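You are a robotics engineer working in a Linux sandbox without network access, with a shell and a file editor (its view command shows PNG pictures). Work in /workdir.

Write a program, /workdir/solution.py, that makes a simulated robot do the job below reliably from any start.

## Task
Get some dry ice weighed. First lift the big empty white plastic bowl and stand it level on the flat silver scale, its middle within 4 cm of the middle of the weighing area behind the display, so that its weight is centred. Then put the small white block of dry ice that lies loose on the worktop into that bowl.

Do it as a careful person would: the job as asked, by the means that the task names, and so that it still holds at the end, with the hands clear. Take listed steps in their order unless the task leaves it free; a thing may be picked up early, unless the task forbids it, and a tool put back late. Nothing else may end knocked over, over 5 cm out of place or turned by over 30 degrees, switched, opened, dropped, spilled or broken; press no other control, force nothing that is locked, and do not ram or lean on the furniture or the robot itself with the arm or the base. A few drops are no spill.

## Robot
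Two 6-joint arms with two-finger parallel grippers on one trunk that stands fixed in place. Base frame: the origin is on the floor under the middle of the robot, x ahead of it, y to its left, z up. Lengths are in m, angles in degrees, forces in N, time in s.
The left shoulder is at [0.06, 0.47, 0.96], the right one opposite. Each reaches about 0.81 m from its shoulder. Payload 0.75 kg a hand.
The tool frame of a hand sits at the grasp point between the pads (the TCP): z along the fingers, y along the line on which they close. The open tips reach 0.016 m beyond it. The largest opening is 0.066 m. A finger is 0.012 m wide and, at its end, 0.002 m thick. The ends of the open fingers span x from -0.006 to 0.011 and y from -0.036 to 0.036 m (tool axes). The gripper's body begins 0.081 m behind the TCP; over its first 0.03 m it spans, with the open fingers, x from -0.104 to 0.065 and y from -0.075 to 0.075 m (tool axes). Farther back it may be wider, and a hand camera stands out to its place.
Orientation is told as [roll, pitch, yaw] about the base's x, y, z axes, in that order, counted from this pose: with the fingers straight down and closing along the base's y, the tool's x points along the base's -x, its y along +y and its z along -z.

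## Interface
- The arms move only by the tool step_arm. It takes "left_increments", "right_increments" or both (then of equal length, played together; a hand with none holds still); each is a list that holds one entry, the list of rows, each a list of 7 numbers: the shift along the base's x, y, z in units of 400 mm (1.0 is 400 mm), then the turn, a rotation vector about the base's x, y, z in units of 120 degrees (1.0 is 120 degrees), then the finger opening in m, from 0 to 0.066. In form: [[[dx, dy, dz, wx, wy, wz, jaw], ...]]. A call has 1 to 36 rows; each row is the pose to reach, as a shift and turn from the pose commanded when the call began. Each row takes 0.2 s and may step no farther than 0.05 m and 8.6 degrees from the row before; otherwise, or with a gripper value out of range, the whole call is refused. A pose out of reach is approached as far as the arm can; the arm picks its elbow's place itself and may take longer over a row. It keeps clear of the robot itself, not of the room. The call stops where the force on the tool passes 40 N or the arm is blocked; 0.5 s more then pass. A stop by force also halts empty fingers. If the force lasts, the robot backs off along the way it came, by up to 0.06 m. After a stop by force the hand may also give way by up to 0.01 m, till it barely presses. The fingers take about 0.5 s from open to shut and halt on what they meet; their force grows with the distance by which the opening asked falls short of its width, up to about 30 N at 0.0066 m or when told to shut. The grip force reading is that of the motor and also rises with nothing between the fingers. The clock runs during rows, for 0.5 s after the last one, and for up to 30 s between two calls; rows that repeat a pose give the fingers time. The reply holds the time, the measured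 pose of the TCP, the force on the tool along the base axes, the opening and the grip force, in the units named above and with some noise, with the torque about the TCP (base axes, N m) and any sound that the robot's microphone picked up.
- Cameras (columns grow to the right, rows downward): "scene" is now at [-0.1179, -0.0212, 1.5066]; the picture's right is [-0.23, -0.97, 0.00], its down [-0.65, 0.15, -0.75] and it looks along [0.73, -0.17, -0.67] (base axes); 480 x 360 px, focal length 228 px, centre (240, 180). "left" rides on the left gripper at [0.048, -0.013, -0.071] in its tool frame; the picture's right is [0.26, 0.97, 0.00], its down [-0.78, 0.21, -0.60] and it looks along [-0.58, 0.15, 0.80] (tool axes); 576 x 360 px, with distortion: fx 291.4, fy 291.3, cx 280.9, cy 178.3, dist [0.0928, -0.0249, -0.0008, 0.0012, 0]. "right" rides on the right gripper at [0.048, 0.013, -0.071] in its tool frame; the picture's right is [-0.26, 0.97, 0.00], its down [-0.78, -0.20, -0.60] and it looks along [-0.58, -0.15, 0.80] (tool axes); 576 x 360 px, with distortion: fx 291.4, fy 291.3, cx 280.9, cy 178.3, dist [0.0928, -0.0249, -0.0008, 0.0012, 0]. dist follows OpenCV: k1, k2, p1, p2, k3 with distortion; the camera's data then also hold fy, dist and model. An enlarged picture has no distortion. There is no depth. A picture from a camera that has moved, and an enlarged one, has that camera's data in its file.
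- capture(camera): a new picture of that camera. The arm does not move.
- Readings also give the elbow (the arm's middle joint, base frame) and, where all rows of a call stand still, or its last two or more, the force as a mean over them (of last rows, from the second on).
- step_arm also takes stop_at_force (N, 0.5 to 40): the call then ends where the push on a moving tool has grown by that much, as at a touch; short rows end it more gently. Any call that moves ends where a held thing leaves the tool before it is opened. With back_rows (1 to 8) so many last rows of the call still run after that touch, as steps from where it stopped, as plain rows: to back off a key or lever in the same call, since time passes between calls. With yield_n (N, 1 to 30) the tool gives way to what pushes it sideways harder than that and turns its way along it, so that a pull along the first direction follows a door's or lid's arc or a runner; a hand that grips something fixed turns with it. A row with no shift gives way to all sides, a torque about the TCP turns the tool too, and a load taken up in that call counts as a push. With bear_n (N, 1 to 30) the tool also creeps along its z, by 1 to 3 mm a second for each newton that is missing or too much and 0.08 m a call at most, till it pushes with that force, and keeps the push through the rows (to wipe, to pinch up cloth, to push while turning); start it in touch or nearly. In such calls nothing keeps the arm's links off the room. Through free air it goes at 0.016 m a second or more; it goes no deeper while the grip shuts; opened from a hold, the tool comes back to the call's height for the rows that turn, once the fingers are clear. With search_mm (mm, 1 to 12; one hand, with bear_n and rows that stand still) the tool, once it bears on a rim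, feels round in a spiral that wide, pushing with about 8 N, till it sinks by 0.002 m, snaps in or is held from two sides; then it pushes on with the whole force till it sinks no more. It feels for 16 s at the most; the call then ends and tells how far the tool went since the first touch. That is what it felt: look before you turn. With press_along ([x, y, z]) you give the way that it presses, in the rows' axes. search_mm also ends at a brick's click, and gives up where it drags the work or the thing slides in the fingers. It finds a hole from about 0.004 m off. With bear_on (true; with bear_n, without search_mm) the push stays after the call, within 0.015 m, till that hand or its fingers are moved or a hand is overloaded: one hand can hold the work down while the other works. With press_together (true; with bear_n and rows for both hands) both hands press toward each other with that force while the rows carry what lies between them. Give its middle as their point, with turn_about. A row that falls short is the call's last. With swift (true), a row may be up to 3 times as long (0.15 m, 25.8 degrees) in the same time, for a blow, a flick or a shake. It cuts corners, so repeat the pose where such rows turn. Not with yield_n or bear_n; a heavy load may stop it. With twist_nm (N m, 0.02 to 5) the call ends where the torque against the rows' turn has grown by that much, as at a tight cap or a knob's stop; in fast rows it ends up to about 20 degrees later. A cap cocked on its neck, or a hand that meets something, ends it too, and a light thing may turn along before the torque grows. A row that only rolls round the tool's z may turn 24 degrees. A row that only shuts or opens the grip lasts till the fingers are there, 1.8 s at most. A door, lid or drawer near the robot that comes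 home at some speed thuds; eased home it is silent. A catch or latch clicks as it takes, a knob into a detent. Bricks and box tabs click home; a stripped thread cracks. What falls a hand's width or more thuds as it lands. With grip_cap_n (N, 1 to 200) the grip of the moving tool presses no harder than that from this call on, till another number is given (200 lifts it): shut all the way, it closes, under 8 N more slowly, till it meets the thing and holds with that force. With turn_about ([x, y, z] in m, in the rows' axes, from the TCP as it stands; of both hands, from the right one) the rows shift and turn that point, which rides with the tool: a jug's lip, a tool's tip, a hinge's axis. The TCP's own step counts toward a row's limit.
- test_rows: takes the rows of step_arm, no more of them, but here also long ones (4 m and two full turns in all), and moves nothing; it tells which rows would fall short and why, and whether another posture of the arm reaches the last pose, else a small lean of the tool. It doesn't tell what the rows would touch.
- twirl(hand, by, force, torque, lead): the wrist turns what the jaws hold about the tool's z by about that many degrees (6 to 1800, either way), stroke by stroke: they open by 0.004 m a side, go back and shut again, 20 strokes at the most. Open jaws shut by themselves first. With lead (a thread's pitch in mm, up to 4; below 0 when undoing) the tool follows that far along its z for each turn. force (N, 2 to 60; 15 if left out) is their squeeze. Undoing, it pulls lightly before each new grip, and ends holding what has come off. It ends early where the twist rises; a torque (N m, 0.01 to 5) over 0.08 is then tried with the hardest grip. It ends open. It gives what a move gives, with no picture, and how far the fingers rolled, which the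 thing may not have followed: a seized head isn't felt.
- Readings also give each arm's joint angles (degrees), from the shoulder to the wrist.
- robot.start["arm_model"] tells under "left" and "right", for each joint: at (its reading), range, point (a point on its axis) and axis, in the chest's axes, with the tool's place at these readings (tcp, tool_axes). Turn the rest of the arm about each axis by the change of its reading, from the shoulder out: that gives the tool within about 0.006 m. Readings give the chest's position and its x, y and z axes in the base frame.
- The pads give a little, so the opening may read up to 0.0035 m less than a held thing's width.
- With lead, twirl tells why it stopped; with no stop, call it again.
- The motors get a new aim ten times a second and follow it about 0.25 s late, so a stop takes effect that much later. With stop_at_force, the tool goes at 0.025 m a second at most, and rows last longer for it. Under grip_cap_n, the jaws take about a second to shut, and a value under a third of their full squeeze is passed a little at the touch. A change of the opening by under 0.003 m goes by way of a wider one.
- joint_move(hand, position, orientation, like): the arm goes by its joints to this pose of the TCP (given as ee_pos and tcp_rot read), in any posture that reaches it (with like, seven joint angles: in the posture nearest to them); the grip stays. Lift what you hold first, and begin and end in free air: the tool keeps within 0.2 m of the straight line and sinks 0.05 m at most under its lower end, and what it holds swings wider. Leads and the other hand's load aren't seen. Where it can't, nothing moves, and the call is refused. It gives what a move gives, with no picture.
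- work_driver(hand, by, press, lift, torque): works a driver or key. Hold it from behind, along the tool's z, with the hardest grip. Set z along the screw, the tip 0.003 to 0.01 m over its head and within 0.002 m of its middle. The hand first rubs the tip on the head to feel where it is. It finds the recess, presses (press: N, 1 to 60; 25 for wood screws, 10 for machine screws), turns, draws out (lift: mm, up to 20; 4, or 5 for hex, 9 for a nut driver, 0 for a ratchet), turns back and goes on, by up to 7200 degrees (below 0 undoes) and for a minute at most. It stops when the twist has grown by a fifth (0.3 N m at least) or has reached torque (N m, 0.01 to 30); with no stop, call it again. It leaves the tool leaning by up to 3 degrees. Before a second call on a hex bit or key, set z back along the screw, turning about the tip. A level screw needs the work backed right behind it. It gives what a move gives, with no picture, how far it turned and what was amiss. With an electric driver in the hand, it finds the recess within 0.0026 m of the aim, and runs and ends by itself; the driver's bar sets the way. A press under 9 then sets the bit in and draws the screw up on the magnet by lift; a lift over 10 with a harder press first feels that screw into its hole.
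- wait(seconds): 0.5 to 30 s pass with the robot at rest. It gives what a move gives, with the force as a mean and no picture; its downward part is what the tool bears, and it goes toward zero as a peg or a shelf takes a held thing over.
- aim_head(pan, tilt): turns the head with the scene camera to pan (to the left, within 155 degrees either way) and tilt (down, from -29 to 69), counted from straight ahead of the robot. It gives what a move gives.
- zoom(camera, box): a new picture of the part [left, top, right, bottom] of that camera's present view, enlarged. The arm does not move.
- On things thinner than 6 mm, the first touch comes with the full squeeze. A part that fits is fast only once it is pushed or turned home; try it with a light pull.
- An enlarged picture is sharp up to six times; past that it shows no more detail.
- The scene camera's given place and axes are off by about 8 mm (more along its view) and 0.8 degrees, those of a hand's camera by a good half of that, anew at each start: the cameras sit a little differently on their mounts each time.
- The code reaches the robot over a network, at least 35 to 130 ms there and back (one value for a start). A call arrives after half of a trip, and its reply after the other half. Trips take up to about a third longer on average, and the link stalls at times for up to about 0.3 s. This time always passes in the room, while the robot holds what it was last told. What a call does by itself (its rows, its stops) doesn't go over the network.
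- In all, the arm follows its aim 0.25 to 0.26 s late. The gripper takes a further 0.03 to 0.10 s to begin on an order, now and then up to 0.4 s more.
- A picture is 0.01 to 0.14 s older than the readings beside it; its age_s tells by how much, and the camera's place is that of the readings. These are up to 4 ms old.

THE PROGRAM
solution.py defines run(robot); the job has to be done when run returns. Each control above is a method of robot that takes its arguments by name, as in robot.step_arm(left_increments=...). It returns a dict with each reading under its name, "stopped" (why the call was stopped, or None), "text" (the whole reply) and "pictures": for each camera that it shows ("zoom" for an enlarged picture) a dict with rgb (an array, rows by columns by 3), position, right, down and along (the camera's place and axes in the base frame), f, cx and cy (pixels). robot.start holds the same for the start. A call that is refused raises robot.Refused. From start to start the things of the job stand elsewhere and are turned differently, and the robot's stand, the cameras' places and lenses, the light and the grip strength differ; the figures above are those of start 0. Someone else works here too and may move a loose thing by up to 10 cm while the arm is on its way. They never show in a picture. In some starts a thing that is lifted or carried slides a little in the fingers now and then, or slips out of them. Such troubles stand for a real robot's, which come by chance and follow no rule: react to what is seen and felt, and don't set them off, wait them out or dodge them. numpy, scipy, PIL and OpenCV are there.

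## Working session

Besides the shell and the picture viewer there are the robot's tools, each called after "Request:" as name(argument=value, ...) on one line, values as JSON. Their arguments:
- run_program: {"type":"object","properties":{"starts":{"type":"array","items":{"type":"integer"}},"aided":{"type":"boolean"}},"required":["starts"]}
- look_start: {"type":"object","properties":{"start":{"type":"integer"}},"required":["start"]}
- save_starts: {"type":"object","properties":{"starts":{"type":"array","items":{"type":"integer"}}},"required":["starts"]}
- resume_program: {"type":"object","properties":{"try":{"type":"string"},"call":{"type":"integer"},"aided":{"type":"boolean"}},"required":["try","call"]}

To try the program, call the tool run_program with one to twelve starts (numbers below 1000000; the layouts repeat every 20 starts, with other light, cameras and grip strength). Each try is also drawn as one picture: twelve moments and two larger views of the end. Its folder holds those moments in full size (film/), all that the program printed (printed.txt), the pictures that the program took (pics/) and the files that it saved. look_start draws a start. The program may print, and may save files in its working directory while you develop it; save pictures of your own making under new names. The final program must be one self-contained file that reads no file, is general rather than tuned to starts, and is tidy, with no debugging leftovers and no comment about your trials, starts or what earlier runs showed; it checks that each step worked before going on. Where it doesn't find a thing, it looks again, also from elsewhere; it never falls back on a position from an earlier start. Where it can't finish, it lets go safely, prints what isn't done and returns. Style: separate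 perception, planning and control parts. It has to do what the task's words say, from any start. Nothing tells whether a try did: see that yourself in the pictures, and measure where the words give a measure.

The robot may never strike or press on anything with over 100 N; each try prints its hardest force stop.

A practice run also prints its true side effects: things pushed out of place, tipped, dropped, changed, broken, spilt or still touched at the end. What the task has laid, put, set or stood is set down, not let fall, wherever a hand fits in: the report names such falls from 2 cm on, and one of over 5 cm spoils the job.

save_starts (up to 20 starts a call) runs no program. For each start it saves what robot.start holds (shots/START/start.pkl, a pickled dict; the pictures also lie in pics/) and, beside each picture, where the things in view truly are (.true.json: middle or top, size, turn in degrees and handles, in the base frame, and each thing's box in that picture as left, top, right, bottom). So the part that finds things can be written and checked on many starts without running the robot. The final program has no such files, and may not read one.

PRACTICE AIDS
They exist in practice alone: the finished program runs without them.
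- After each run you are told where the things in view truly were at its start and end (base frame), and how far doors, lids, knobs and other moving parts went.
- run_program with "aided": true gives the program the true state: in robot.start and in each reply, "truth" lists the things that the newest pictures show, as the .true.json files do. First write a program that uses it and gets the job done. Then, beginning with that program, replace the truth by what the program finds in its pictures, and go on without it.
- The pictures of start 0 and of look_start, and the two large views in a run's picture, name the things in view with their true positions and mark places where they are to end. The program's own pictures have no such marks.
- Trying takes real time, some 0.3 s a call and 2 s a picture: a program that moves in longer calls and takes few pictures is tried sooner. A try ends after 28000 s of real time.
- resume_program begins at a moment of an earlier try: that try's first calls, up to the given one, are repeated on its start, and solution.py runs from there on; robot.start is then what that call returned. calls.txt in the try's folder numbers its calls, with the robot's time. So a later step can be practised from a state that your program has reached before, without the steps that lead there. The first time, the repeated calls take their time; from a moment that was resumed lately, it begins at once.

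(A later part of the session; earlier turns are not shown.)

Request:
run_program(starts=[100,101,102,103,104,105,106,107,108,109])

```text
start 100: the program ran to its end; ended at 100 s after 83 calls; force stops 0; side effects: none; picture: runs/015_start100/film.png
truly, at the start (base frame, m): cooling bowl middle [0.458, -0.231, 0.935], turned -90.0 degrees; digital scale pan top [0.401, 0.028, 0.919], turned 0.0 degrees; dry ice lump middle [0.364, 0.224, 0.911], turned 33.0 degrees; heat dial middle [0.508, -0.234, 1.134], turned to 0.0 degrees (shut 0.0, open 270.0); digital scale middle [0.401, 0.01, 0.91], turned 0.0 degrees; digital scale tare button middle [0.456, -0.076, 0.919], slid to -0.0 (shut 0.0, open 0.002); glass stopper middle [0.554, -0.048, 1.075], turned 110.0 degrees; stir dial middle [0.516, -0.301, 1.134], turned to 0.0 degrees (shut 0.0, open 270.0); joint clip middle [0.558, -0.046, 1.071], turned 110.0 degrees; left hotplate cord middle [0.469, -0.133, 0.891]; glass stopper middle [0.451, -0.383, 1.042], turned -102.0 degrees; joint clip middle [0.447, -0.383, 1.039], turned -102.0 degrees; round flask middle [0.553, -0.042, 0.994], turned 110.0 degrees; left hotplate plug middle [0.268, -0.045, 0.786], turned -90.0 degrees; cork ring middle [0.553, -0.04, 0.915], turned -90.0 degrees; left hotplate stirrer middle [0.63, -0.236, 1.124], turned -83.0 degrees
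truly, at the end (base frame, m): cooling bowl middle [0.387, 0.028, 0.955], turned -46.0 degrees; digital scale pan top [0.401, 0.028, 0.919], turned 0.0 degrees; dry ice lump middle [0.386, 0.028, 0.934], turned 95.0 degrees; glass stopper middle [0.451, -0.383, 1.042], turned -102.0 degrees; joint clip middle [0.447, -0.383, 1.039], turned -102.0 degrees; glass stopper middle [0.437, -0.507, 1.004], turned -156.0 degrees; side-arm flask middle [0.472, -0.407, 0.978], turned -102.0 degrees; side-arm flask middle [0.448, -0.523, 0.947], turned -156.0 degrees; stir dial middle [0.516, -0.301, 1.134], turned to 0.0 degrees (shut 0.0, open 270.0); cork ring middle [0.443, -0.411, 0.915], turned -90.0 degrees; cork ring middle [0.419, -0.544, 0.915], turned -90.0 degrees; flask stopcock middle [0.466, -0.501, 0.937], turned to 0.0 degrees (shut 0.0, open 90.0); heat dial middle [0.52, -0.595, 1.08], turned to 0.0 degrees (shut 0.0, open 270.0); heat dial middle [0.508, -0.234, 1.134], turned to 0.0 degrees (shut 0.0, open 270.0); flask stopcock middle [0.509, -0.425, 0.948], turned to 0.0 degrees (shut 0.0, open 90.0); stir dial middle [0.518, -0.663, 1.08], turned to 0.0 degrees (shut 0.0, open 270.0)
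truly, parts that move: heat dial turns from 0 (shut) to 270 (open) degrees: 0 at the start, 0 to 0 on the way, 0 at the end; digital scale tare button slides from 0 (shut) to 2 (open) mm: -0 at the start, -0 to -0 on the way, -0 at the end; stir dial turns from 0 (shut) to 270 (open) degrees: 0 at the start, 0 to 0 on the way, 0 at the end; stir dial turns from 0 (shut) to 270 (open) degrees: 0 at the start, 0 to 0 on the way, 0 at the end; flask stopcock turns from 0 (shut) to 90 (open) degrees: 0 at the start, 0 to 0 on the way, 0 at the end; heat dial turns from 0 (shut) to 270 (open) degrees: 0 at the start, 0 to 0 on the way, 0 at the end; heat dial turns from 0 (shut) to 270 (open) degrees: 0 at the start, 0 to 0 on the way, 0 at the end; flask stopcock turns from 0 (shut) to 90 (open) degrees: 0 at the start, 0 to 0 on the way, 0 at the end
Done: the bowl stands centred on the scale, with the dry ice in it.

start 101: the program ran to its end; ended at 83 s after 72 calls; force stops 0; side effects: none; picture: runs/015_start101/film.png
truly, at the start (base frame, m): cooling bowl middle [0.458, -0.231, 0.935], turned -90.0 degrees; digital scale pan top [0.401, 0.028, 0.919], turned 0.0 degrees; dry ice lump middle [0.544, 0.219, 0.911], turned -113.0 degrees; digital scale middle [0.401, 0.01, 0.91], turned 0.0 degrees; stir dial middle [0.518, -0.663, 1.08], turned to 0.0 degrees (shut 0.0, open 270.0); glass stopper middle [0.437, -0.507, 1.004], turned -156.0 degrees; heat dial middle [0.52, -0.595, 1.08], turned to 0.0 degrees (shut 0.0, open 270.0); glass stopper middle [0.554, -0.048, 1.075], turned 110.0 degrees; side-arm flask middle [0.448, -0.523, 0.947], turned -156.0 degrees; joint clip middle [0.558, -0.046, 1.071], turned 110.0 degrees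; cork ring middle [0.419, -0.544, 0.915], turned -90.0 degrees; red wash bottle cap middle [0.512, -0.87, 1.046], turned -132.0 degrees; round flask middle [0.553, -0.042, 0.994], turned 110.0 degrees; coil spring middle [0.463, -0.841, 0.914], turned -177.0 degrees; gold jack knob middle [0.545, -0.605, 0.964], turned to -0.9 degrees (shut 0.0, open 360.0); ethanol wash bottle middle [0.487, -0.89, 0.99], turned -132.0 degrees
truly, at the end (base frame, m): cooling bowl middle [0.396, 0.03, 0.955], turned -47.0 degrees; digital scale pan top [0.401, 0.028, 0.919], turned 0.0 degrees; dry ice lump middle [0.406, 0.021, 0.934], turned -131.0 degrees; glass stopper middle [0.451, -0.383, 1.042], turned -102.0 degrees; joint clip middle [0.447, -0.383, 1.039], turned -102.0 degrees; glass stopper middle [0.437, -0.507, 1.004], turned -156.0 degrees; side-arm flask middle [0.472, -0.407, 0.978], turned -102.0 degrees; side-arm flask middle [0.448, -0.523, 0.947], turned -156.0 degrees; stir dial middle [0.516, -0.301, 1.134], turned to 0.0 degrees (shut 0.0, open 270.0); cork ring middle [0.443, -0.411, 0.915], turned -90.0 degrees; cork ring middle [0.419, -0.544, 0.915], turned -90.0 degrees; flask stopcock middle [0.466, -0.501, 0.937], turned to 0.0 degrees (shut 0.0, open 90.0); heat dial middle [0.52, -0.595, 1.08], turned to 0.0 degrees (shut 0.0, open 270.0); heat dial middle [0.508, -0.234, 1.134], turned to 0.0 degrees (shut 0.0, open 270.0); flask stopcock middle [0.509, -0.425, 0.948], turned to 0.0 degrees (shut 0.0, open 90.0); stir dial middle [0.518, -0.663, 1.08], turned to 0.0 degrees (shut 0.0, open 270.0)
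truly, parts that move: stir dial turns from 0 (shut) to 270 (open) degrees: 0 at the start, 0 to 0 on the way, 0 at the end; heat dial turns from 0 (shut) to 270 (open) degrees: 0 at the start, 0 to 0 on the way, 0 at the end; gold jack knob turns from 0 (shut) to 360 (open) degrees: -0.9 at the start, -0.9 to -0.9 on the way, -0.9 at the end; jack crossbar slides from -200 (shut) to 200 (open) mm: -0 at the start, -0 to -0 on the way, -0 at the end; stir dial turns from 0 (shut) to 270 (open) degrees: 0 at the start, 0 to 0 on the way, 0 at the end; heat dial turns from 0 (shut) to 270 (open) degrees: 0 at the start, 0 to 0 on the way, 0 at the end; heat dial turns from 0 (shut) to 270 (open) degrees: 0 at the start, 0 to 0 on the way, 0 at the end; stir dial turns from 0 (shut) to 270 (open) degrees: 0 at the start, 0 to 0 on the way, 0 at the end
Done: the bowl stands centred on the scale, with the dry ice in it.

start 102: the program ran to its end; ended at 90 s after 74 calls; force stops 0; side effects: none; picture: runs/015_start102/film.png
truly, at the start (base frame, m): cooling bowl middle [0.408, -0.181, 0.935], turned -90.0 degrees; digital scale pan top [0.351, 0.078, 0.919], turned 0.0 degrees; dry ice lump middle [0.389, 0.285, 0.911], turned -111.0 degrees; heat dial middle [0.458, -0.184, 1.134], turned to 0.0 degrees (shut 0.0, open 270.0); stir dial middle [0.466, -0.251, 1.134], turned to 0.0 degrees (shut 0.0, open 270.0); hotplate power switch middle [0.528, -0.104, 1.101], turned to -11.0 degrees (shut -11.0, open 11.0); glass stopper middle [0.504, 0.003, 1.075], turned 110.0 degrees; joint clip middle [0.508, 0.004, 1.071], turned 110.0 degrees; digital scale middle [0.351, 0.06, 0.91], turned 0.0 degrees; digital scale tare button middle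 [0.406, -0.026, 0.919], slid to -0.0 (shut 0.0, open 0.002); glass stopper middle [0.401, -0.333, 1.042], turned -102.0 degrees; joint clip middle [0.397, -0.333, 1.039], turned -102.0 degrees; left hotplate cord middle [0.419, -0.083, 0.891]; round flask middle [0.503, 0.008, 0.994], turned 110.0 degrees; left hotplate stirrer middle [0.58, -0.186, 1.124], turned -83.0 degrees; glass stopper middle [0.62, 0.24, 1.039], turned -90.0 degrees
truly, at the end (base frame, m): cooling bowl middle [0.35, 0.084, 0.955], turned -27.0 degrees; digital scale pan top [0.351, 0.078, 0.919], turned 0.0 degrees; dry ice lump middle [0.346, 0.087, 0.934], turned -133.0 degrees; glass stopper middle [0.387, -0.457, 1.004], turned -156.0 degrees; glass stopper middle [0.401, -0.333, 1.042], turned -102.0 degrees; joint clip middle [0.397, -0.333, 1.039], turned -102.0 degrees; side-arm flask middle [0.398, -0.473, 0.947], turned -156.0 degrees; heat dial middle [0.47, -0.545, 1.08], turned to 0.0 degrees (shut 0.0, open 270.0); side-arm flask middle [0.422, -0.357, 0.978], turned -102.0 degrees; cork ring middle [0.369, -0.494, 0.915], turned -90.0 degrees; flask stopcock middle [0.416, -0.451, 0.937], turned to 0.0 degrees (shut 0.0, open 90.0); stir dial middle [0.466, -0.251, 1.134], turned to 0.0 degrees (shut 0.0, open 270.0); stir dial middle [0.468, -0.613, 1.08], turned to 0.0 degrees (shut 0.0, open 270.0); cork ring middle [0.393, -0.36, 0.915], turned -90.0 degrees; flask stopcock middle [0.46, -0.375, 0.948], turned to 0.0 degrees (shut 0.0, open 90.0); heat dial middle [0.458, -0.184, 1.134], turned to 0.0 degrees (shut 0.0, open 270.0)
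truly, parts that move: heat dial turns from 0 (shut) to 270 (open) degrees: 0 at the start, 0 to 0 on the way, 0 at the end; stir dial turns from 0 (shut) to 270 (open) degrees: 0 at the start, 0 to 0 on the way, 0 at the end; hotplate power switch turns from -11 (shut) to 11 (open) degrees: -11 at the start, -11 to -11 on the way, -11 at the end; digital scale tare button slides from 0 (shut) to 2 (open) mm: -0 at the start, -0 to -0 on the way, -0 at the end; pink jack knob turns from 0 (shut) to 360 (open) degrees: -0.9 at the start, -0.9 to -0.9 on the way, -0.9 at the end; heat dial turns from 0 (shut) to 270 (open) degrees: 0 at the start, 0 to 0 on the way, 0 at the end; flask stopcock turns from 0 (shut) to 90 (open) degrees: 0 at the start, 0 to 0 on the way, 0 at the end; stir dial turns from 0 (shut) to 270 (open) degrees: 0 at the start, 0 to 0 on the way, 0 at the end
Done: the bowl stands centred on the scale, with the dry ice in it.

start 103: the program ran to its end; ended at 84 s after 68 calls; force stops 0; side effects: none; picture: runs/015_start103/film.png
truly, at the start (base frame, m): cooling bowl middle [0.408, -0.181, 0.935], turned -90.0 degrees; digital scale pan top [0.351, 0.078, 0.919], turned 0.0 degrees; dry ice lump middle [0.503, 0.296, 0.911], turned -29.0 degrees; heat dial middle [0.458, -0.184, 1.134], turned to 0.0 degrees (shut 0.0, open 270.0); stir dial middle [0.466, -0.251, 1.134], turned to 0.0 degrees (shut 0.0, open 270.0); glass stopper middle [0.504, 0.003, 1.075], turned 110.0 degrees; joint clip middle [0.508, 0.004, 1.071], turned 110.0 degrees; digital scale middle [0.351, 0.06, 0.91], turned 0.0 degrees; digital scale tare button middle [0.406, -0.026, 0.919], slid to -0.0 (shut 0.0, open 0.002); glass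 stopper middle [0.401, -0.333, 1.042], turned -102.0 degrees; joint clip middle [0.397, -0.333, 1.039], turned -102.0 degrees; left hotplate cord middle [0.419, -0.083, 0.891]; round flask middle [0.503, 0.008, 0.994], turned 110.0 degrees; left hotplate stirrer middle [0.58, -0.186, 1.124], turned -83.0 degrees; pink jack knob middle [0.556, -0.187, 0.991], turned to -0.9 degrees (shut 0.0, open 360.0); cork ring middle [0.503, 0.01, 0.915], turned -90.0 degrees
truly, at the end (base frame, m): cooling bowl middle [0.344, 0.08, 0.955], turned -31.0 degrees; digital scale pan top [0.351, 0.078, 0.919], turned 0.0 degrees; dry ice lump middle [0.341, 0.06, 0.934], turned -58.0 degrees; glass stopper middle [0.387, -0.457, 1.004], turned -156.0 degrees; glass stopper middle [0.401, -0.333, 1.042], turned -102.0 degrees; joint clip middle [0.397, -0.333, 1.039], turned -102.0 degrees; side-arm flask middle [0.398, -0.473, 0.947], turned -156.0 degrees; heat dial middle [0.47, -0.545, 1.08], turned to 0.0 degrees (shut 0.0, open 270.0); side-arm flask middle [0.422, -0.357, 0.978], turned -102.0 degrees; cork ring middle [0.369, -0.494, 0.915], turned -90.0 degrees; flask stopcock middle [0.416, -0.451, 0.937], turned to 0.0 degrees (shut 0.0, open 90.0); stir dial middle [0.466, -0.251, 1.134], turned to 0.0 degrees (shut 0.0, open 270.0); stir dial middle [0.468, -0.613, 1.08], turned to 0.0 degrees (shut 0.0, open 270.0); cork ring middle [0.393, -0.36, 0.915], turned -90.0 degrees; flask stopcock middle [0.46, -0.375, 0.948], turned to 0.0 degrees (shut 0.0, open 90.0); heat dial middle [0.458, -0.184, 1.134], turned to 0.0 degrees (shut 0.0, open 270.0)
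truly, parts that move: heat dial turns from 0 (shut) to 270 (open) degrees: 0 at the start, 0 to 0 on the way, 0 at the end; stir dial turns from 0 (shut) to 270 (open) degrees: 0 at the start, 0 to 0 on the way, 0 at the end; digital scale tare button slides from 0 (shut) to 2 (open) mm: -0 at the start, -0 to -0 on the way, -0 at the end; pink jack knob turns from 0 (shut) to 360 (open) degrees: -0.9 at the start, -0.9 to -0.9 on the way, -0.9 at the end; heat dial turns from 0 (shut) to 270 (open) degrees: 0 at the start, 0 to 0 on the way, 0 at the end; flask stopcock turns from 0 (shut) to 90 (open) degrees: 0 at the start, 0 to 0 on the way, 0 at the end; stir dial turns from 0 (shut) to 270 (open) degrees: 0 at the start, 0 to 0 on the way, 0 at the end; stir dial turns from 0 (shut) to 270 (open) degrees: 0 at the start, 0 to 0 on the way, 0 at the end
Done: the bowl stands centred on the scale, with the dry ice in it.

start 104: the program ran to its end; ended at 86 s after 73 calls; force stops 0; side effects: none; picture: runs/015_start104/film.png
truly, at the start (base frame, m): cooling bowl middle [0.458, -0.281, 0.935], turned -90.0 degrees; digital scale pan top [0.401, -0.022, 0.919], turned 0.0 degrees; dry ice lump middle [0.432, 0.177, 0.911], turned 50.0 degrees; glass stopper middle [0.451, -0.433, 1.042], turned -102.0 degrees; digital scale middle [0.401, -0.04, 0.91], turned 0.0 degrees; joint clip middle [0.447, -0.433, 1.039], turned -102.0 degrees; glass stopper middle [0.554, -0.098, 1.075], turned 110.0 degrees; digital scale tare button middle [0.456, -0.126, 0.919], slid to -0.0 (shut 0.0, open 0.002); joint clip middle [0.558, -0.096, 1.071], turned 110.0 degrees; left hotplate cord middle [0.469, -0.183, 0.891]; side-arm flask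 middle [0.472, -0.457, 0.978], turned -102.0 degrees; round flask middle [0.553, -0.092, 0.994], turned 110.0 degrees; left hotplate stirrer middle [0.63, -0.286, 1.124], turned -83.0 degrees; pink jack knob middle [0.606, -0.288, 0.991], turned to -0.9 degrees (shut 0.0, open 360.0); cork ring middle [0.443, -0.461, 0.915], turned -90.0 degrees; jack crossbar middle [0.617, -0.286, 0.991], slid to -0.0 (shut -0.2, open 0.2)
truly, at the end (base frame, m): cooling bowl middle [0.386, -0.018, 0.955], turned -44.0 degrees; digital scale pan top [0.401, -0.022, 0.919], turned 0.0 degrees; dry ice lump middle [0.381, -0.012, 0.934], turned 92.0 degrees; glass stopper middle [0.451, -0.433, 1.042], turned -102.0 degrees; joint clip middle [0.447, -0.433, 1.039], turned -102.0 degrees; glass stopper middle [0.437, -0.557, 1.004], turned -156.0 degrees; stir dial middle [0.516, -0.351, 1.134], turned to 0.0 degrees (shut 0.0, open 270.0); side-arm flask middle [0.472, -0.457, 0.978], turned -102.0 degrees; heat dial middle [0.508, -0.284, 1.134], turned to 0.0 degrees (shut 0.0, open 270.0); side-arm flask middle [0.448, -0.573, 0.947], turned -156.0 degrees; cork ring middle [0.443, -0.461, 0.915], turned -90.0 degrees; flask stopcock middle [0.466, -0.551, 0.937], turned to 0.0 degrees (shut 0.0, open 90.0); cork ring middle [0.419, -0.594, 0.915], turned -90.0 degrees; flask stopcock middle [0.509, -0.475, 0.948], turned to 0.0 degrees (shut 0.0, open 90.0); heat dial middle [0.52, -0.645, 1.08], turned to 0.0 degrees (shut 0.0, open 270.0); nitrogen valve middle [0.257, 0.41, 0.752], turned to 0.0 degrees (shut 0.0, open 180.0)
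truly, parts that move: digital scale tare button slides from 0 (shut) to 2 (open) mm: -0 at the start, -0 to -0 on the way, -0 at the end; pink jack knob turns from 0 (shut) to 360 (open) degrees: -0.9 at the start, -0.9 to -0.9 on the way, -0.9 at the end; jack crossbar slides from -200 (shut) to 200 (open) mm: -0 at the start, -0 to -0 on the way, -0 at the end; heat dial turns from 0 (shut) to 270 (open) degrees: 0 at the start, 0 to 0 on the way, 0 at the end; nitrogen valve turns from 0 (shut) to 180 (open) degrees: 0 at the start, 0 to 0 on the way, 0 at the end; water valve turns from 0 (shut) to 180 (open) degrees: 0 at the start, 0 to 0 on the way, 0 at the end; gold jack knob turns from 0 (shut) to 360 (open) degrees: -0.9 at the start, -0.9 to -0.9 on the way, -0.9 at the end; stir dial turns from 0 (shut) to 270 (open) degrees: 0 at the start, 0 to 0 on the way, 0 at the end
Done: the bowl stands centred on the scale, with the dry ice in it.

start 105: the program ran to its end; ended at 88 s after 74 calls; force stops 0; side effects: none; picture: runs/015_start105/film.png
truly, at the start (base frame, m): cooling bowl middle [0.508, -0.231, 0.935], turned -90.0 degrees; digital scale pan top [0.451, 0.028, 0.919], turned 0.0 degrees; dry ice lump middle [0.585, 0.273, 0.911], turned 76.0 degrees; digital scale middle [0.451, 0.01, 0.91], turned 0.0 degrees; heat dial middle [0.558, -0.234, 1.134], turned to 0.0 degrees (shut 0.0, open 270.0); digital scale tare button middle [0.506, -0.076, 0.919], slid to -0.0 (shut 0.0, open 0.002); glass stopper middle [0.604, -0.048, 1.075], turned 110.0 degrees; joint clip middle [0.608, -0.046, 1.071], turned 110.0 degrees; left hotplate cord middle [0.519, -0.133, 0.891]; left hotplate plug middle [0.318, -0.045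, 0.786], turned -90.0 degrees; glass stopper middle [0.501, -0.383, 1.042], turned -102.0 degrees; round flask middle [0.603, -0.042, 0.994], turned 110.0 degrees; cork ring middle [0.603, -0.04, 0.915], turned -90.0 degrees; side-arm flask middle [0.522, -0.407, 0.978], turned -102.0 degrees; left hotplate stirrer middle [0.68, -0.236, 1.124], turned -83.0 degrees; pink jack knob middle [0.656, -0.238, 0.991], turned to -0.9 degrees (shut 0.0, open 360.0)
truly, at the end (base frame, m): cooling bowl middle [0.449, 0.036, 0.955], turned -47.0 degrees; digital scale pan top [0.451, 0.028, 0.919], turned 0.0 degrees; dry ice lump middle [0.458, 0.021, 0.934], turned 52.0 degrees; glass stopper middle [0.501, -0.383, 1.042], turned -102.0 degrees; joint clip middle [0.497, -0.383, 1.039], turned -102.0 degrees; glass stopper middle [0.487, -0.507, 1.004], turned -156.0 degrees; side-arm flask middle [0.522, -0.407, 0.978], turned -102.0 degrees; side-arm flask middle [0.498, -0.523, 0.947], turned -156.0 degrees; stir dial middle [0.566, -0.301, 1.134], turned to 0.0 degrees (shut 0.0, open 270.0); cork ring middle [0.469, -0.544, 0.915], turned -90.0 degrees; cork ring middle [0.493, -0.411, 0.915], turned -90.0 degrees; flask stopcock middle [0.516, -0.501, 0.937], turned to 0.0 degrees (shut 0.0, open 90.0); heat dial middle [0.558, -0.234, 1.134], turned to 0.0 degrees (shut 0.0, open 270.0); heat dial middle [0.57, -0.595, 1.08], turned to 0.0 degrees (shut 0.0, open 270.0); flask stopcock middle [0.559, -0.425, 0.948], turned to 0.0 degrees (shut 0.0, open 90.0); stir dial middle [0.568, -0.663, 1.08], turned to 0.0 degrees (shut 0.0, open 270.0)
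truly, parts that move: heat dial turns from 0 (shut) to 270 (open) degrees: 0 at the start, 0 to 0 on the way, 0 at the end; digital scale tare button slides from 0 (shut) to 2 (open) mm: -0 at the start, -0 to -0 on the way, -0 at the end; pink jack knob turns from 0 (shut) to 360 (open) degrees: -0.9 at the start, -0.9 to -0.9 on the way, -0.9 at the end; nitrogen valve turns from 0 (shut) to 180 (open) degrees: 0 at the start, 0 to 0 on the way, 0 at the end; flask stopcock turns from 0 (shut) to 90 (open) degrees: 0 at the start, 0 to 0 on the way, 0 at the end; heat dial turns from 0 (shut) to 270 (open) degrees: 0 at the start, 0 to 0 on the way, 0 at the end; heat dial turns from 0 (shut) to 270 (open) degrees: 0 at the start, 0 to 0 on the way, 0 at the end; stir dial turns from 0 (shut) to 270 (open) degrees: 0 at the start, 0 to 0 on the way, 0 at the end
Done: the bowl stands centred on the scale, with the dry ice in it.

start 106: the program ran to its end; ended at 87 s after 78 calls; force stops 0; side effects: none; picture: runs/015_start106/film.png
truly, at the start (base frame, m): cooling bowl middle [0.508, -0.281, 0.935], turned -90.0 degrees; digital scale pan top [0.451, -0.022, 0.919], turned 0.0 degrees; dry ice lump middle [0.499, 0.215, 0.911], turned 17.0 degrees; stir dial middle [0.566, -0.351, 1.134], turned to 0.0 degrees (shut 0.0, open 270.0); digital scale tare button middle [0.506, -0.126, 0.919], slid to -0.0 (shut 0.0, open 0.002); digital scale middle [0.451, -0.04, 0.91], turned 0.0 degrees; glass stopper middle [0.604, -0.097, 1.075], turned 110.0 degrees; glass stopper middle [0.501, -0.433, 1.042], turned -102.0 degrees; joint clip middle [0.608, -0.096, 1.071], turned 110.0 degrees; left hotplate cord middle [0.519, -0.183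, 0.891]; round flask middle [0.603, -0.092, 0.994], turned 110.0 degrees; left hotplate plug middle [0.318, -0.095, 0.786], turned -90.0 degrees; side-arm flask middle [0.522, -0.457, 0.978], turned -102.0 degrees; left hotplate stirrer middle [0.68, -0.286, 1.124], turned -83.0 degrees; cork ring middle [0.603, -0.09, 0.915], turned -90.0 degrees; nitrogen valve middle [0.307, 0.41, 0.752], turned to 0.0 degrees (shut 0.0, open 180.0)
truly, at the end (base frame, m): cooling bowl middle [0.455, -0.013, 0.955], turned -46.0 degrees; digital scale pan top [0.451, -0.022, 0.919], turned 0.0 degrees; dry ice lump middle [0.451, -0.01, 0.934], turned 92.0 degrees; glass stopper middle [0.501, -0.433, 1.042], turned -102.0 degrees; joint clip middle [0.497, -0.433, 1.039], turned -102.0 degrees; glass stopper middle [0.487, -0.557, 1.004], turned -156.0 degrees; side-arm flask middle [0.522, -0.457, 0.978], turned -102.0 degrees; stir dial middle [0.566, -0.351, 1.134], turned to 0.0 degrees (shut 0.0, open 270.0); heat dial middle [0.558, -0.284, 1.134], turned to 0.0 degrees (shut 0.0, open 270.0); side-arm flask middle [0.498, -0.573, 0.947], turned -156.0 degrees; cork ring middle [0.493, -0.46, 0.915], turned -90.0 degrees; cork ring middle [0.469, -0.594, 0.915], turned -90.0 degrees; flask stopcock middle [0.516, -0.551, 0.937], turned to 0.0 degrees (shut 0.0, open 90.0); flask stopcock middle [0.56, -0.475, 0.948], turned to 0.0 degrees (shut 0.0, open 90.0); heat dial middle [0.57, -0.645, 1.08], turned to 0.0 degrees (shut 0.0, open 270.0); nitrogen valve middle [0.307, 0.41, 0.752], turned to 0.0 degrees (shut 0.0, open 180.0)
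truly, parts that move: stir dial turns from 0 (shut) to 270 (open) degrees: 0 at the start, 0 to 0 on the way, 0 at the end; digital scale tare button slides from 0 (shut) to 2 (open) mm: -0 at the start, -0 to -0 on the way, -0 at the end; nitrogen valve turns from 0 (shut) to 180 (open) degrees: 0 at the start, 0 to 0 on the way, 0 at the end; pink jack knob turns from 0 (shut) to 360 (open) degrees: -0.9 at the start, -0.9 to -0.9 on the way, -0.9 at the end; water valve turns from 0 (shut) to 180 (open) degrees: 0 at the start, 0 to 0 on the way, 0 at the end; heat dial turns from 0 (shut) to 270 (open) degrees: 0 at the start, 0 to 0 on the way, 0 at the end; heat dial turns from 0 (shut) to 270 (open) degrees: 0 at the start, 0 to 0 on the way, 0 at the end; heat dial turns from 0 (shut) to 270 (open) degrees: 0 at the start, 0 to 0 on the way, 0 at the end
Done: the bowl stands centred on the scale, with the dry ice in it.

start 107: the program ran to its end; ended at 97 s after 82 calls; force stops 0; side effects: none; picture: runs/015_start107/film.png
truly, at the start (base frame, m): cooling bowl middle [0.508, -0.281, 0.935], turned -90.0 degrees; digital scale pan top [0.451, -0.022, 0.919], turned 0.0 degrees; dry ice lump middle [0.491, 0.205, 0.911], turned 78.0 degrees; digital scale tare button middle [0.506, -0.126, 0.919], slid to -0.0 (shut 0.0, open 0.002); digital scale middle [0.451, -0.04, 0.91], turned 0.0 degrees; glass stopper middle [0.604, -0.098, 1.075], turned 110.0 degrees; joint clip middle [0.608, -0.096, 1.071], turned 110.0 degrees; glass stopper middle [0.501, -0.433, 1.042], turned -102.0 degrees; joint clip middle [0.497, -0.433, 1.039], turned -102.0 degrees; left hotplate cord middle [0.519, -0.183, 0.891]; round flask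 middle [0.603, -0.092, 0.994], turned 110.0 degrees; left hotplate plug middle [0.318, -0.095, 0.786], turned -90.0 degrees; left hotplate stirrer middle [0.68, -0.286, 1.124], turned -83.0 degrees; side-arm flask middle [0.522, -0.457, 0.978], turned -102.0 degrees; cork ring middle [0.603, -0.09, 0.915], turned -90.0 degrees; pink jack knob middle [0.656, -0.288, 0.991], turned to -0.9 degrees (shut 0.0, open 360.0)
truly, at the end (base frame, m): cooling bowl middle [0.437, -0.025, 0.955], turned -43.0 degrees; digital scale pan top [0.451, -0.022, 0.919], turned 0.0 degrees; dry ice lump middle [0.426, -0.015, 0.935], turned -21.0 degrees; glass stopper middle [0.501, -0.433, 1.042], turned -102.0 degrees; joint clip middle [0.497, -0.433, 1.039], turned -102.0 degrees; glass stopper middle [0.487, -0.557, 1.004], turned -156.0 degrees; side-arm flask middle [0.522, -0.457, 0.978], turned -102.0 degrees; stir dial middle [0.566, -0.351, 1.134], turned to 0.0 degrees (shut 0.0, open 270.0); side-arm flask middle [0.498, -0.573, 0.947], turned -156.0 degrees; heat dial middle [0.558, -0.284, 1.134], turned to 0.0 degrees (shut 0.0, open 270.0); cork ring middle [0.493, -0.461, 0.915], turned -90.0 degrees; cork ring middle [0.469, -0.594, 0.915], turned -90.0 degrees; flask stopcock middle [0.516, -0.551, 0.937], turned to 0.0 degrees (shut 0.0, open 90.0); flask stopcock middle [0.559, -0.475, 0.948], turned to 0.0 degrees (shut 0.0, open 90.0); heat dial middle [0.57, -0.645, 1.08], turned to 0.0 degrees (shut 0.0, open 270.0); nitrogen valve middle [0.307, 0.41, 0.752], turned to 0.0 degrees (shut 0.0, open 180.0)
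truly, parts that move: digital scale tare button slides from 0 (shut) to 2 (open) mm: -0 at the start, -0 to -0 on the way, -0 at the end; pink jack knob turns from 0 (shut) to 360 (open) degrees: -0.9 at the start, -0.9 to -0.9 on the way, -0.9 at the end; nitrogen valve turns from 0 (shut) to 180 (open) degrees: 0 at the start, 0 to 0 on the way, 0 at the end; water valve turns from 0 (shut) to 180 (open) degrees: 0 at the start, 0 to 0 on the way, 0 at the end; stir dial turns from 0 (shut) to 270 (open) degrees: 0 at the start, 0 to 0 on the way, 0 at the end; heat dial turns from 0 (shut) to 270 (open) degrees: 0 at the start, 0 to 0 on the way, 0 at the end; flask stopcock turns from 0 (shut) to 90 (open) degrees: 0 at the start, 0 to 0 on the way, 0 at the end; heat dial turns from 0 (shut) to 270 (open) degrees: 0 at the start, 0 to 0 on the way, 0 at the end
Done: the bowl stands centred on the scale, with the dry ice in it.

start 108: the program ran to its end; ended at 118 s after 94 calls; force stops 0; side effects: none; picture: runs/015_start108/film.png
truly, at the start (base frame, m): cooling bowl middle [0.408, -0.281, 0.935], turned -90.0 degrees; digital scale pan top [0.351, -0.022, 0.919], turned 0.0 degrees; dry ice lump middle [0.474, 0.05, 0.911], turned -103.0 degrees; heat dial middle [0.458, -0.284, 1.134], turned to 0.0 degrees (shut 0.0, open 270.0); stir dial middle [0.466, -0.351, 1.134], turned to 0.0 degrees (shut 0.0, open 270.0); glass stopper middle [0.401, -0.433, 1.042], turned -102.0 degrees; joint clip middle [0.397, -0.433, 1.039], turned -102.0 degrees; hotplate power switch middle [0.528, -0.204, 1.101], turned to -11.0 degrees (shut -11.0, open 11.0); glass stopper middle [0.504, -0.097, 1.075], turned 110.0 degrees;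 joint clip middle [0.508, -0.096, 1.071], turned 110.0 degrees; left hotplate cord middle [0.419, -0.183, 0.891]; left hotplate stirrer middle [0.58, -0.286, 1.124], turned -83.0 degrees; digital scale middle [0.351, -0.04, 0.91], turned 0.0 degrees; side-arm flask middle [0.422, -0.457, 0.978], turned -102.0 degrees; round flask middle [0.503, -0.092, 0.994], turned 110.0 degrees; pink jack knob middle [0.556, -0.287, 0.991], turned to -0.9 degrees (shut 0.0, open 360.0)
truly, at the end (base frame, m): cooling bowl middle [0.341, -0.021, 0.955], turned -45.0 degrees; digital scale pan top [0.351, -0.022, 0.919], turned 0.0 degrees; dry ice lump middle [0.346, -0.032, 0.934], turned -69.0 degrees; glass stopper middle [0.401, -0.433, 1.042], turned -102.0 degrees; joint clip middle [0.397, -0.433, 1.039], turned -102.0 degrees; glass stopper middle [0.387, -0.557, 1.004], turned -156.0 degrees; stir dial middle [0.466, -0.351, 1.134], turned to 0.0 degrees (shut 0.0, open 270.0); side-arm flask middle [0.422, -0.457, 0.978], turned -102.0 degrees; heat dial middle [0.458, -0.284, 1.134], turned to 0.0 degrees (shut 0.0, open 270.0); side-arm flask middle [0.398, -0.573, 0.947], turned -156.0 degrees; cork ring middle [0.393, -0.46, 0.915], turned -90.0 degrees; flask stopcock middle [0.416, -0.551, 0.937], turned to 0.0 degrees (shut 0.0, open 90.0); flask stopcock middle [0.46, -0.475, 0.948], turned to 0.0 degrees (shut 0.0, open 90.0); cork ring middle [0.369, -0.594, 0.915], turned -90.0 degrees; heat dial middle [0.47, -0.645, 1.08], turned to 0.0 degrees (shut 0.0, open 270.0); hotplate power switch middle [0.551, -0.577, 1.047], turned to -11.0 degrees (shut -11.0, open 11.0)
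truly, parts that move: heat dial turns from 0 (shut) to 270 (open) degrees: 0 at the start, 0 to 0 on the way, 0 at the end; stir dial turns from 0 (shut) to 270 (open) degrees: 0 at the start, 0 to 0 on the way, 0 at the end; hotplate power switch turns from -11 (shut) to 11 (open) degrees: -11 at the start, -11 to -11 on the way, -11 at the end; pink jack knob turns from 0 (shut) to 360 (open) degrees: -0.9 at the start, -0.9 to -0.9 on the way, -0.9 at the end; heat dial turns from 0 (shut) to 270 (open) degrees: 0 at the start, 0 to 0 on the way, 0 at the end; heat dial turns from 0 (shut) to 270 (open) degrees: 0 at the start, 0 to 0 on the way, 0 at the end; gold jack knob turns from 0 (shut) to 360 (open) degrees: -0.9 at the start, -0.9 to -0.9 on the way, -0.9 at the end; flask stopcock turns from 0 (shut) to 90 (open) degrees: 0 at the start, 0 to 0 on the way, 0 at the end
Done: the bowl stands centred on the scale, with the dry ice in it.

start 109: the program ran to its end; ended at 85 s after 74 calls; force stops 0; side effects: none; picture: runs/015_start109/film.png
truly, at the start (base frame, m): cooling bowl middle [0.458, -0.231, 0.935], turned -90.0 degrees; digital scale pan top [0.401, 0.028, 0.919], turned 0.0 degrees; dry ice lump middle [0.475, 0.251, 0.911], turned 165.0 degrees; heat dial middle [0.508, -0.234, 1.134], turned to 0.0 degrees (shut 0.0, open 270.0); digital scale middle [0.401, 0.01, 0.91], turned 0.0 degrees; digital scale tare button middle [0.456, -0.076, 0.919], slid to -0.0 (shut 0.0, open 0.002); glass stopper middle [0.554, -0.048, 1.075], turned 110.0 degrees; stir dial middle [0.516, -0.301, 1.134], turned to 0.0 degrees (shut 0.0, open 270.0); joint clip middle [0.558, -0.046, 1.071], turned 110.0 degrees;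 left hotplate cord middle [0.469, -0.133, 0.891]; glass stopper middle [0.451, -0.383, 1.042], turned -102.0 degrees; joint clip middle [0.447, -0.383, 1.039], turned -102.0 degrees; round flask middle [0.553, -0.042, 0.994], turned 110.0 degrees; left hotplate plug middle [0.268, -0.045, 0.786], turned -90.0 degrees; cork ring middle [0.553, -0.04, 0.915], turned -90.0 degrees; left hotplate stirrer middle [0.63, -0.236, 1.124], turned -83.0 degrees
truly, at the end (base frame, m): cooling bowl middle [0.396, 0.036, 0.955], turned -45.0 degrees; digital scale pan top [0.401, 0.028, 0.919], turned 0.0 degrees; dry ice lump middle [0.407, 0.027, 0.934], turned 128.0 degrees; glass stopper middle [0.451, -0.383, 1.042], turned -102.0 degrees; joint clip middle [0.447, -0.383, 1.039], turned -102.0 degrees; glass stopper middle [0.437, -0.507, 1.004], turned -156.0 degrees; side-arm flask middle [0.472, -0.407, 0.978], turned -102.0 degrees; side-arm flask middle [0.448, -0.523, 0.947], turned -156.0 degrees; stir dial middle [0.516, -0.301, 1.134], turned to 0.0 degrees (shut 0.0, open 270.0); cork ring middle [0.443, -0.411, 0.915], turned -90.0 degrees; cork ring middle [0.419, -0.544, 0.915], turned -90.0 degrees; flask stopcock middle [0.466, -0.501, 0.937], turned to 0.0 degrees (shut 0.0, open 90.0); heat dial middle [0.508, -0.234, 1.134], turned to 0.0 degrees (shut 0.0, open 270.0); heat dial middle [0.52, -0.595, 1.08], turned to 0.0 degrees (shut 0.0, open 270.0); flask stopcock middle [0.509, -0.425, 0.948], turned to 0.0 degrees (shut 0.0, open 90.0); stir dial middle [0.518, -0.663, 1.08], turned to 0.0 degrees (shut 0.0, open 270.0)
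truly, parts that move: heat dial turns from 0 (shut) to 270 (open) degrees: 0 at the start, 0 to 0 on the way, 0 at the end; digital scale tare button slides from 0 (shut) to 2 (open) mm: -0 at the start, -0 to -0 on the way, -0 at the end; stir dial turns from 0 (shut) to 270 (open) degrees: 0 at the start, 0 to 0 on the way, 0 at the end; stir dial turns from 0 (shut) to 270 (open) degrees: 0 at the start, 0 to 0 on the way, 0 at the end; stir dial turns from 0 (shut) to 270 (open) degrees: 0 at the start, 0 to 0 on the way, 0 at the end; nitrogen valve turns from 0 (shut) to 180 (open) degrees: 0 at the start, 0 to 0 on the way, 0 at the end; gold jack knob turns from 0 (shut) to 360 (open) degrees: -0.9 at the start, -0.9 to -0.9 on the way, -0.9 at the end; jack crossbar slides from -200 (shut) to 200 (open) mm: -0 at the start, -0 to -0 on the way, -0 at the end
Done: the bowl stands centred on the scale, with the dry ice in it.
```

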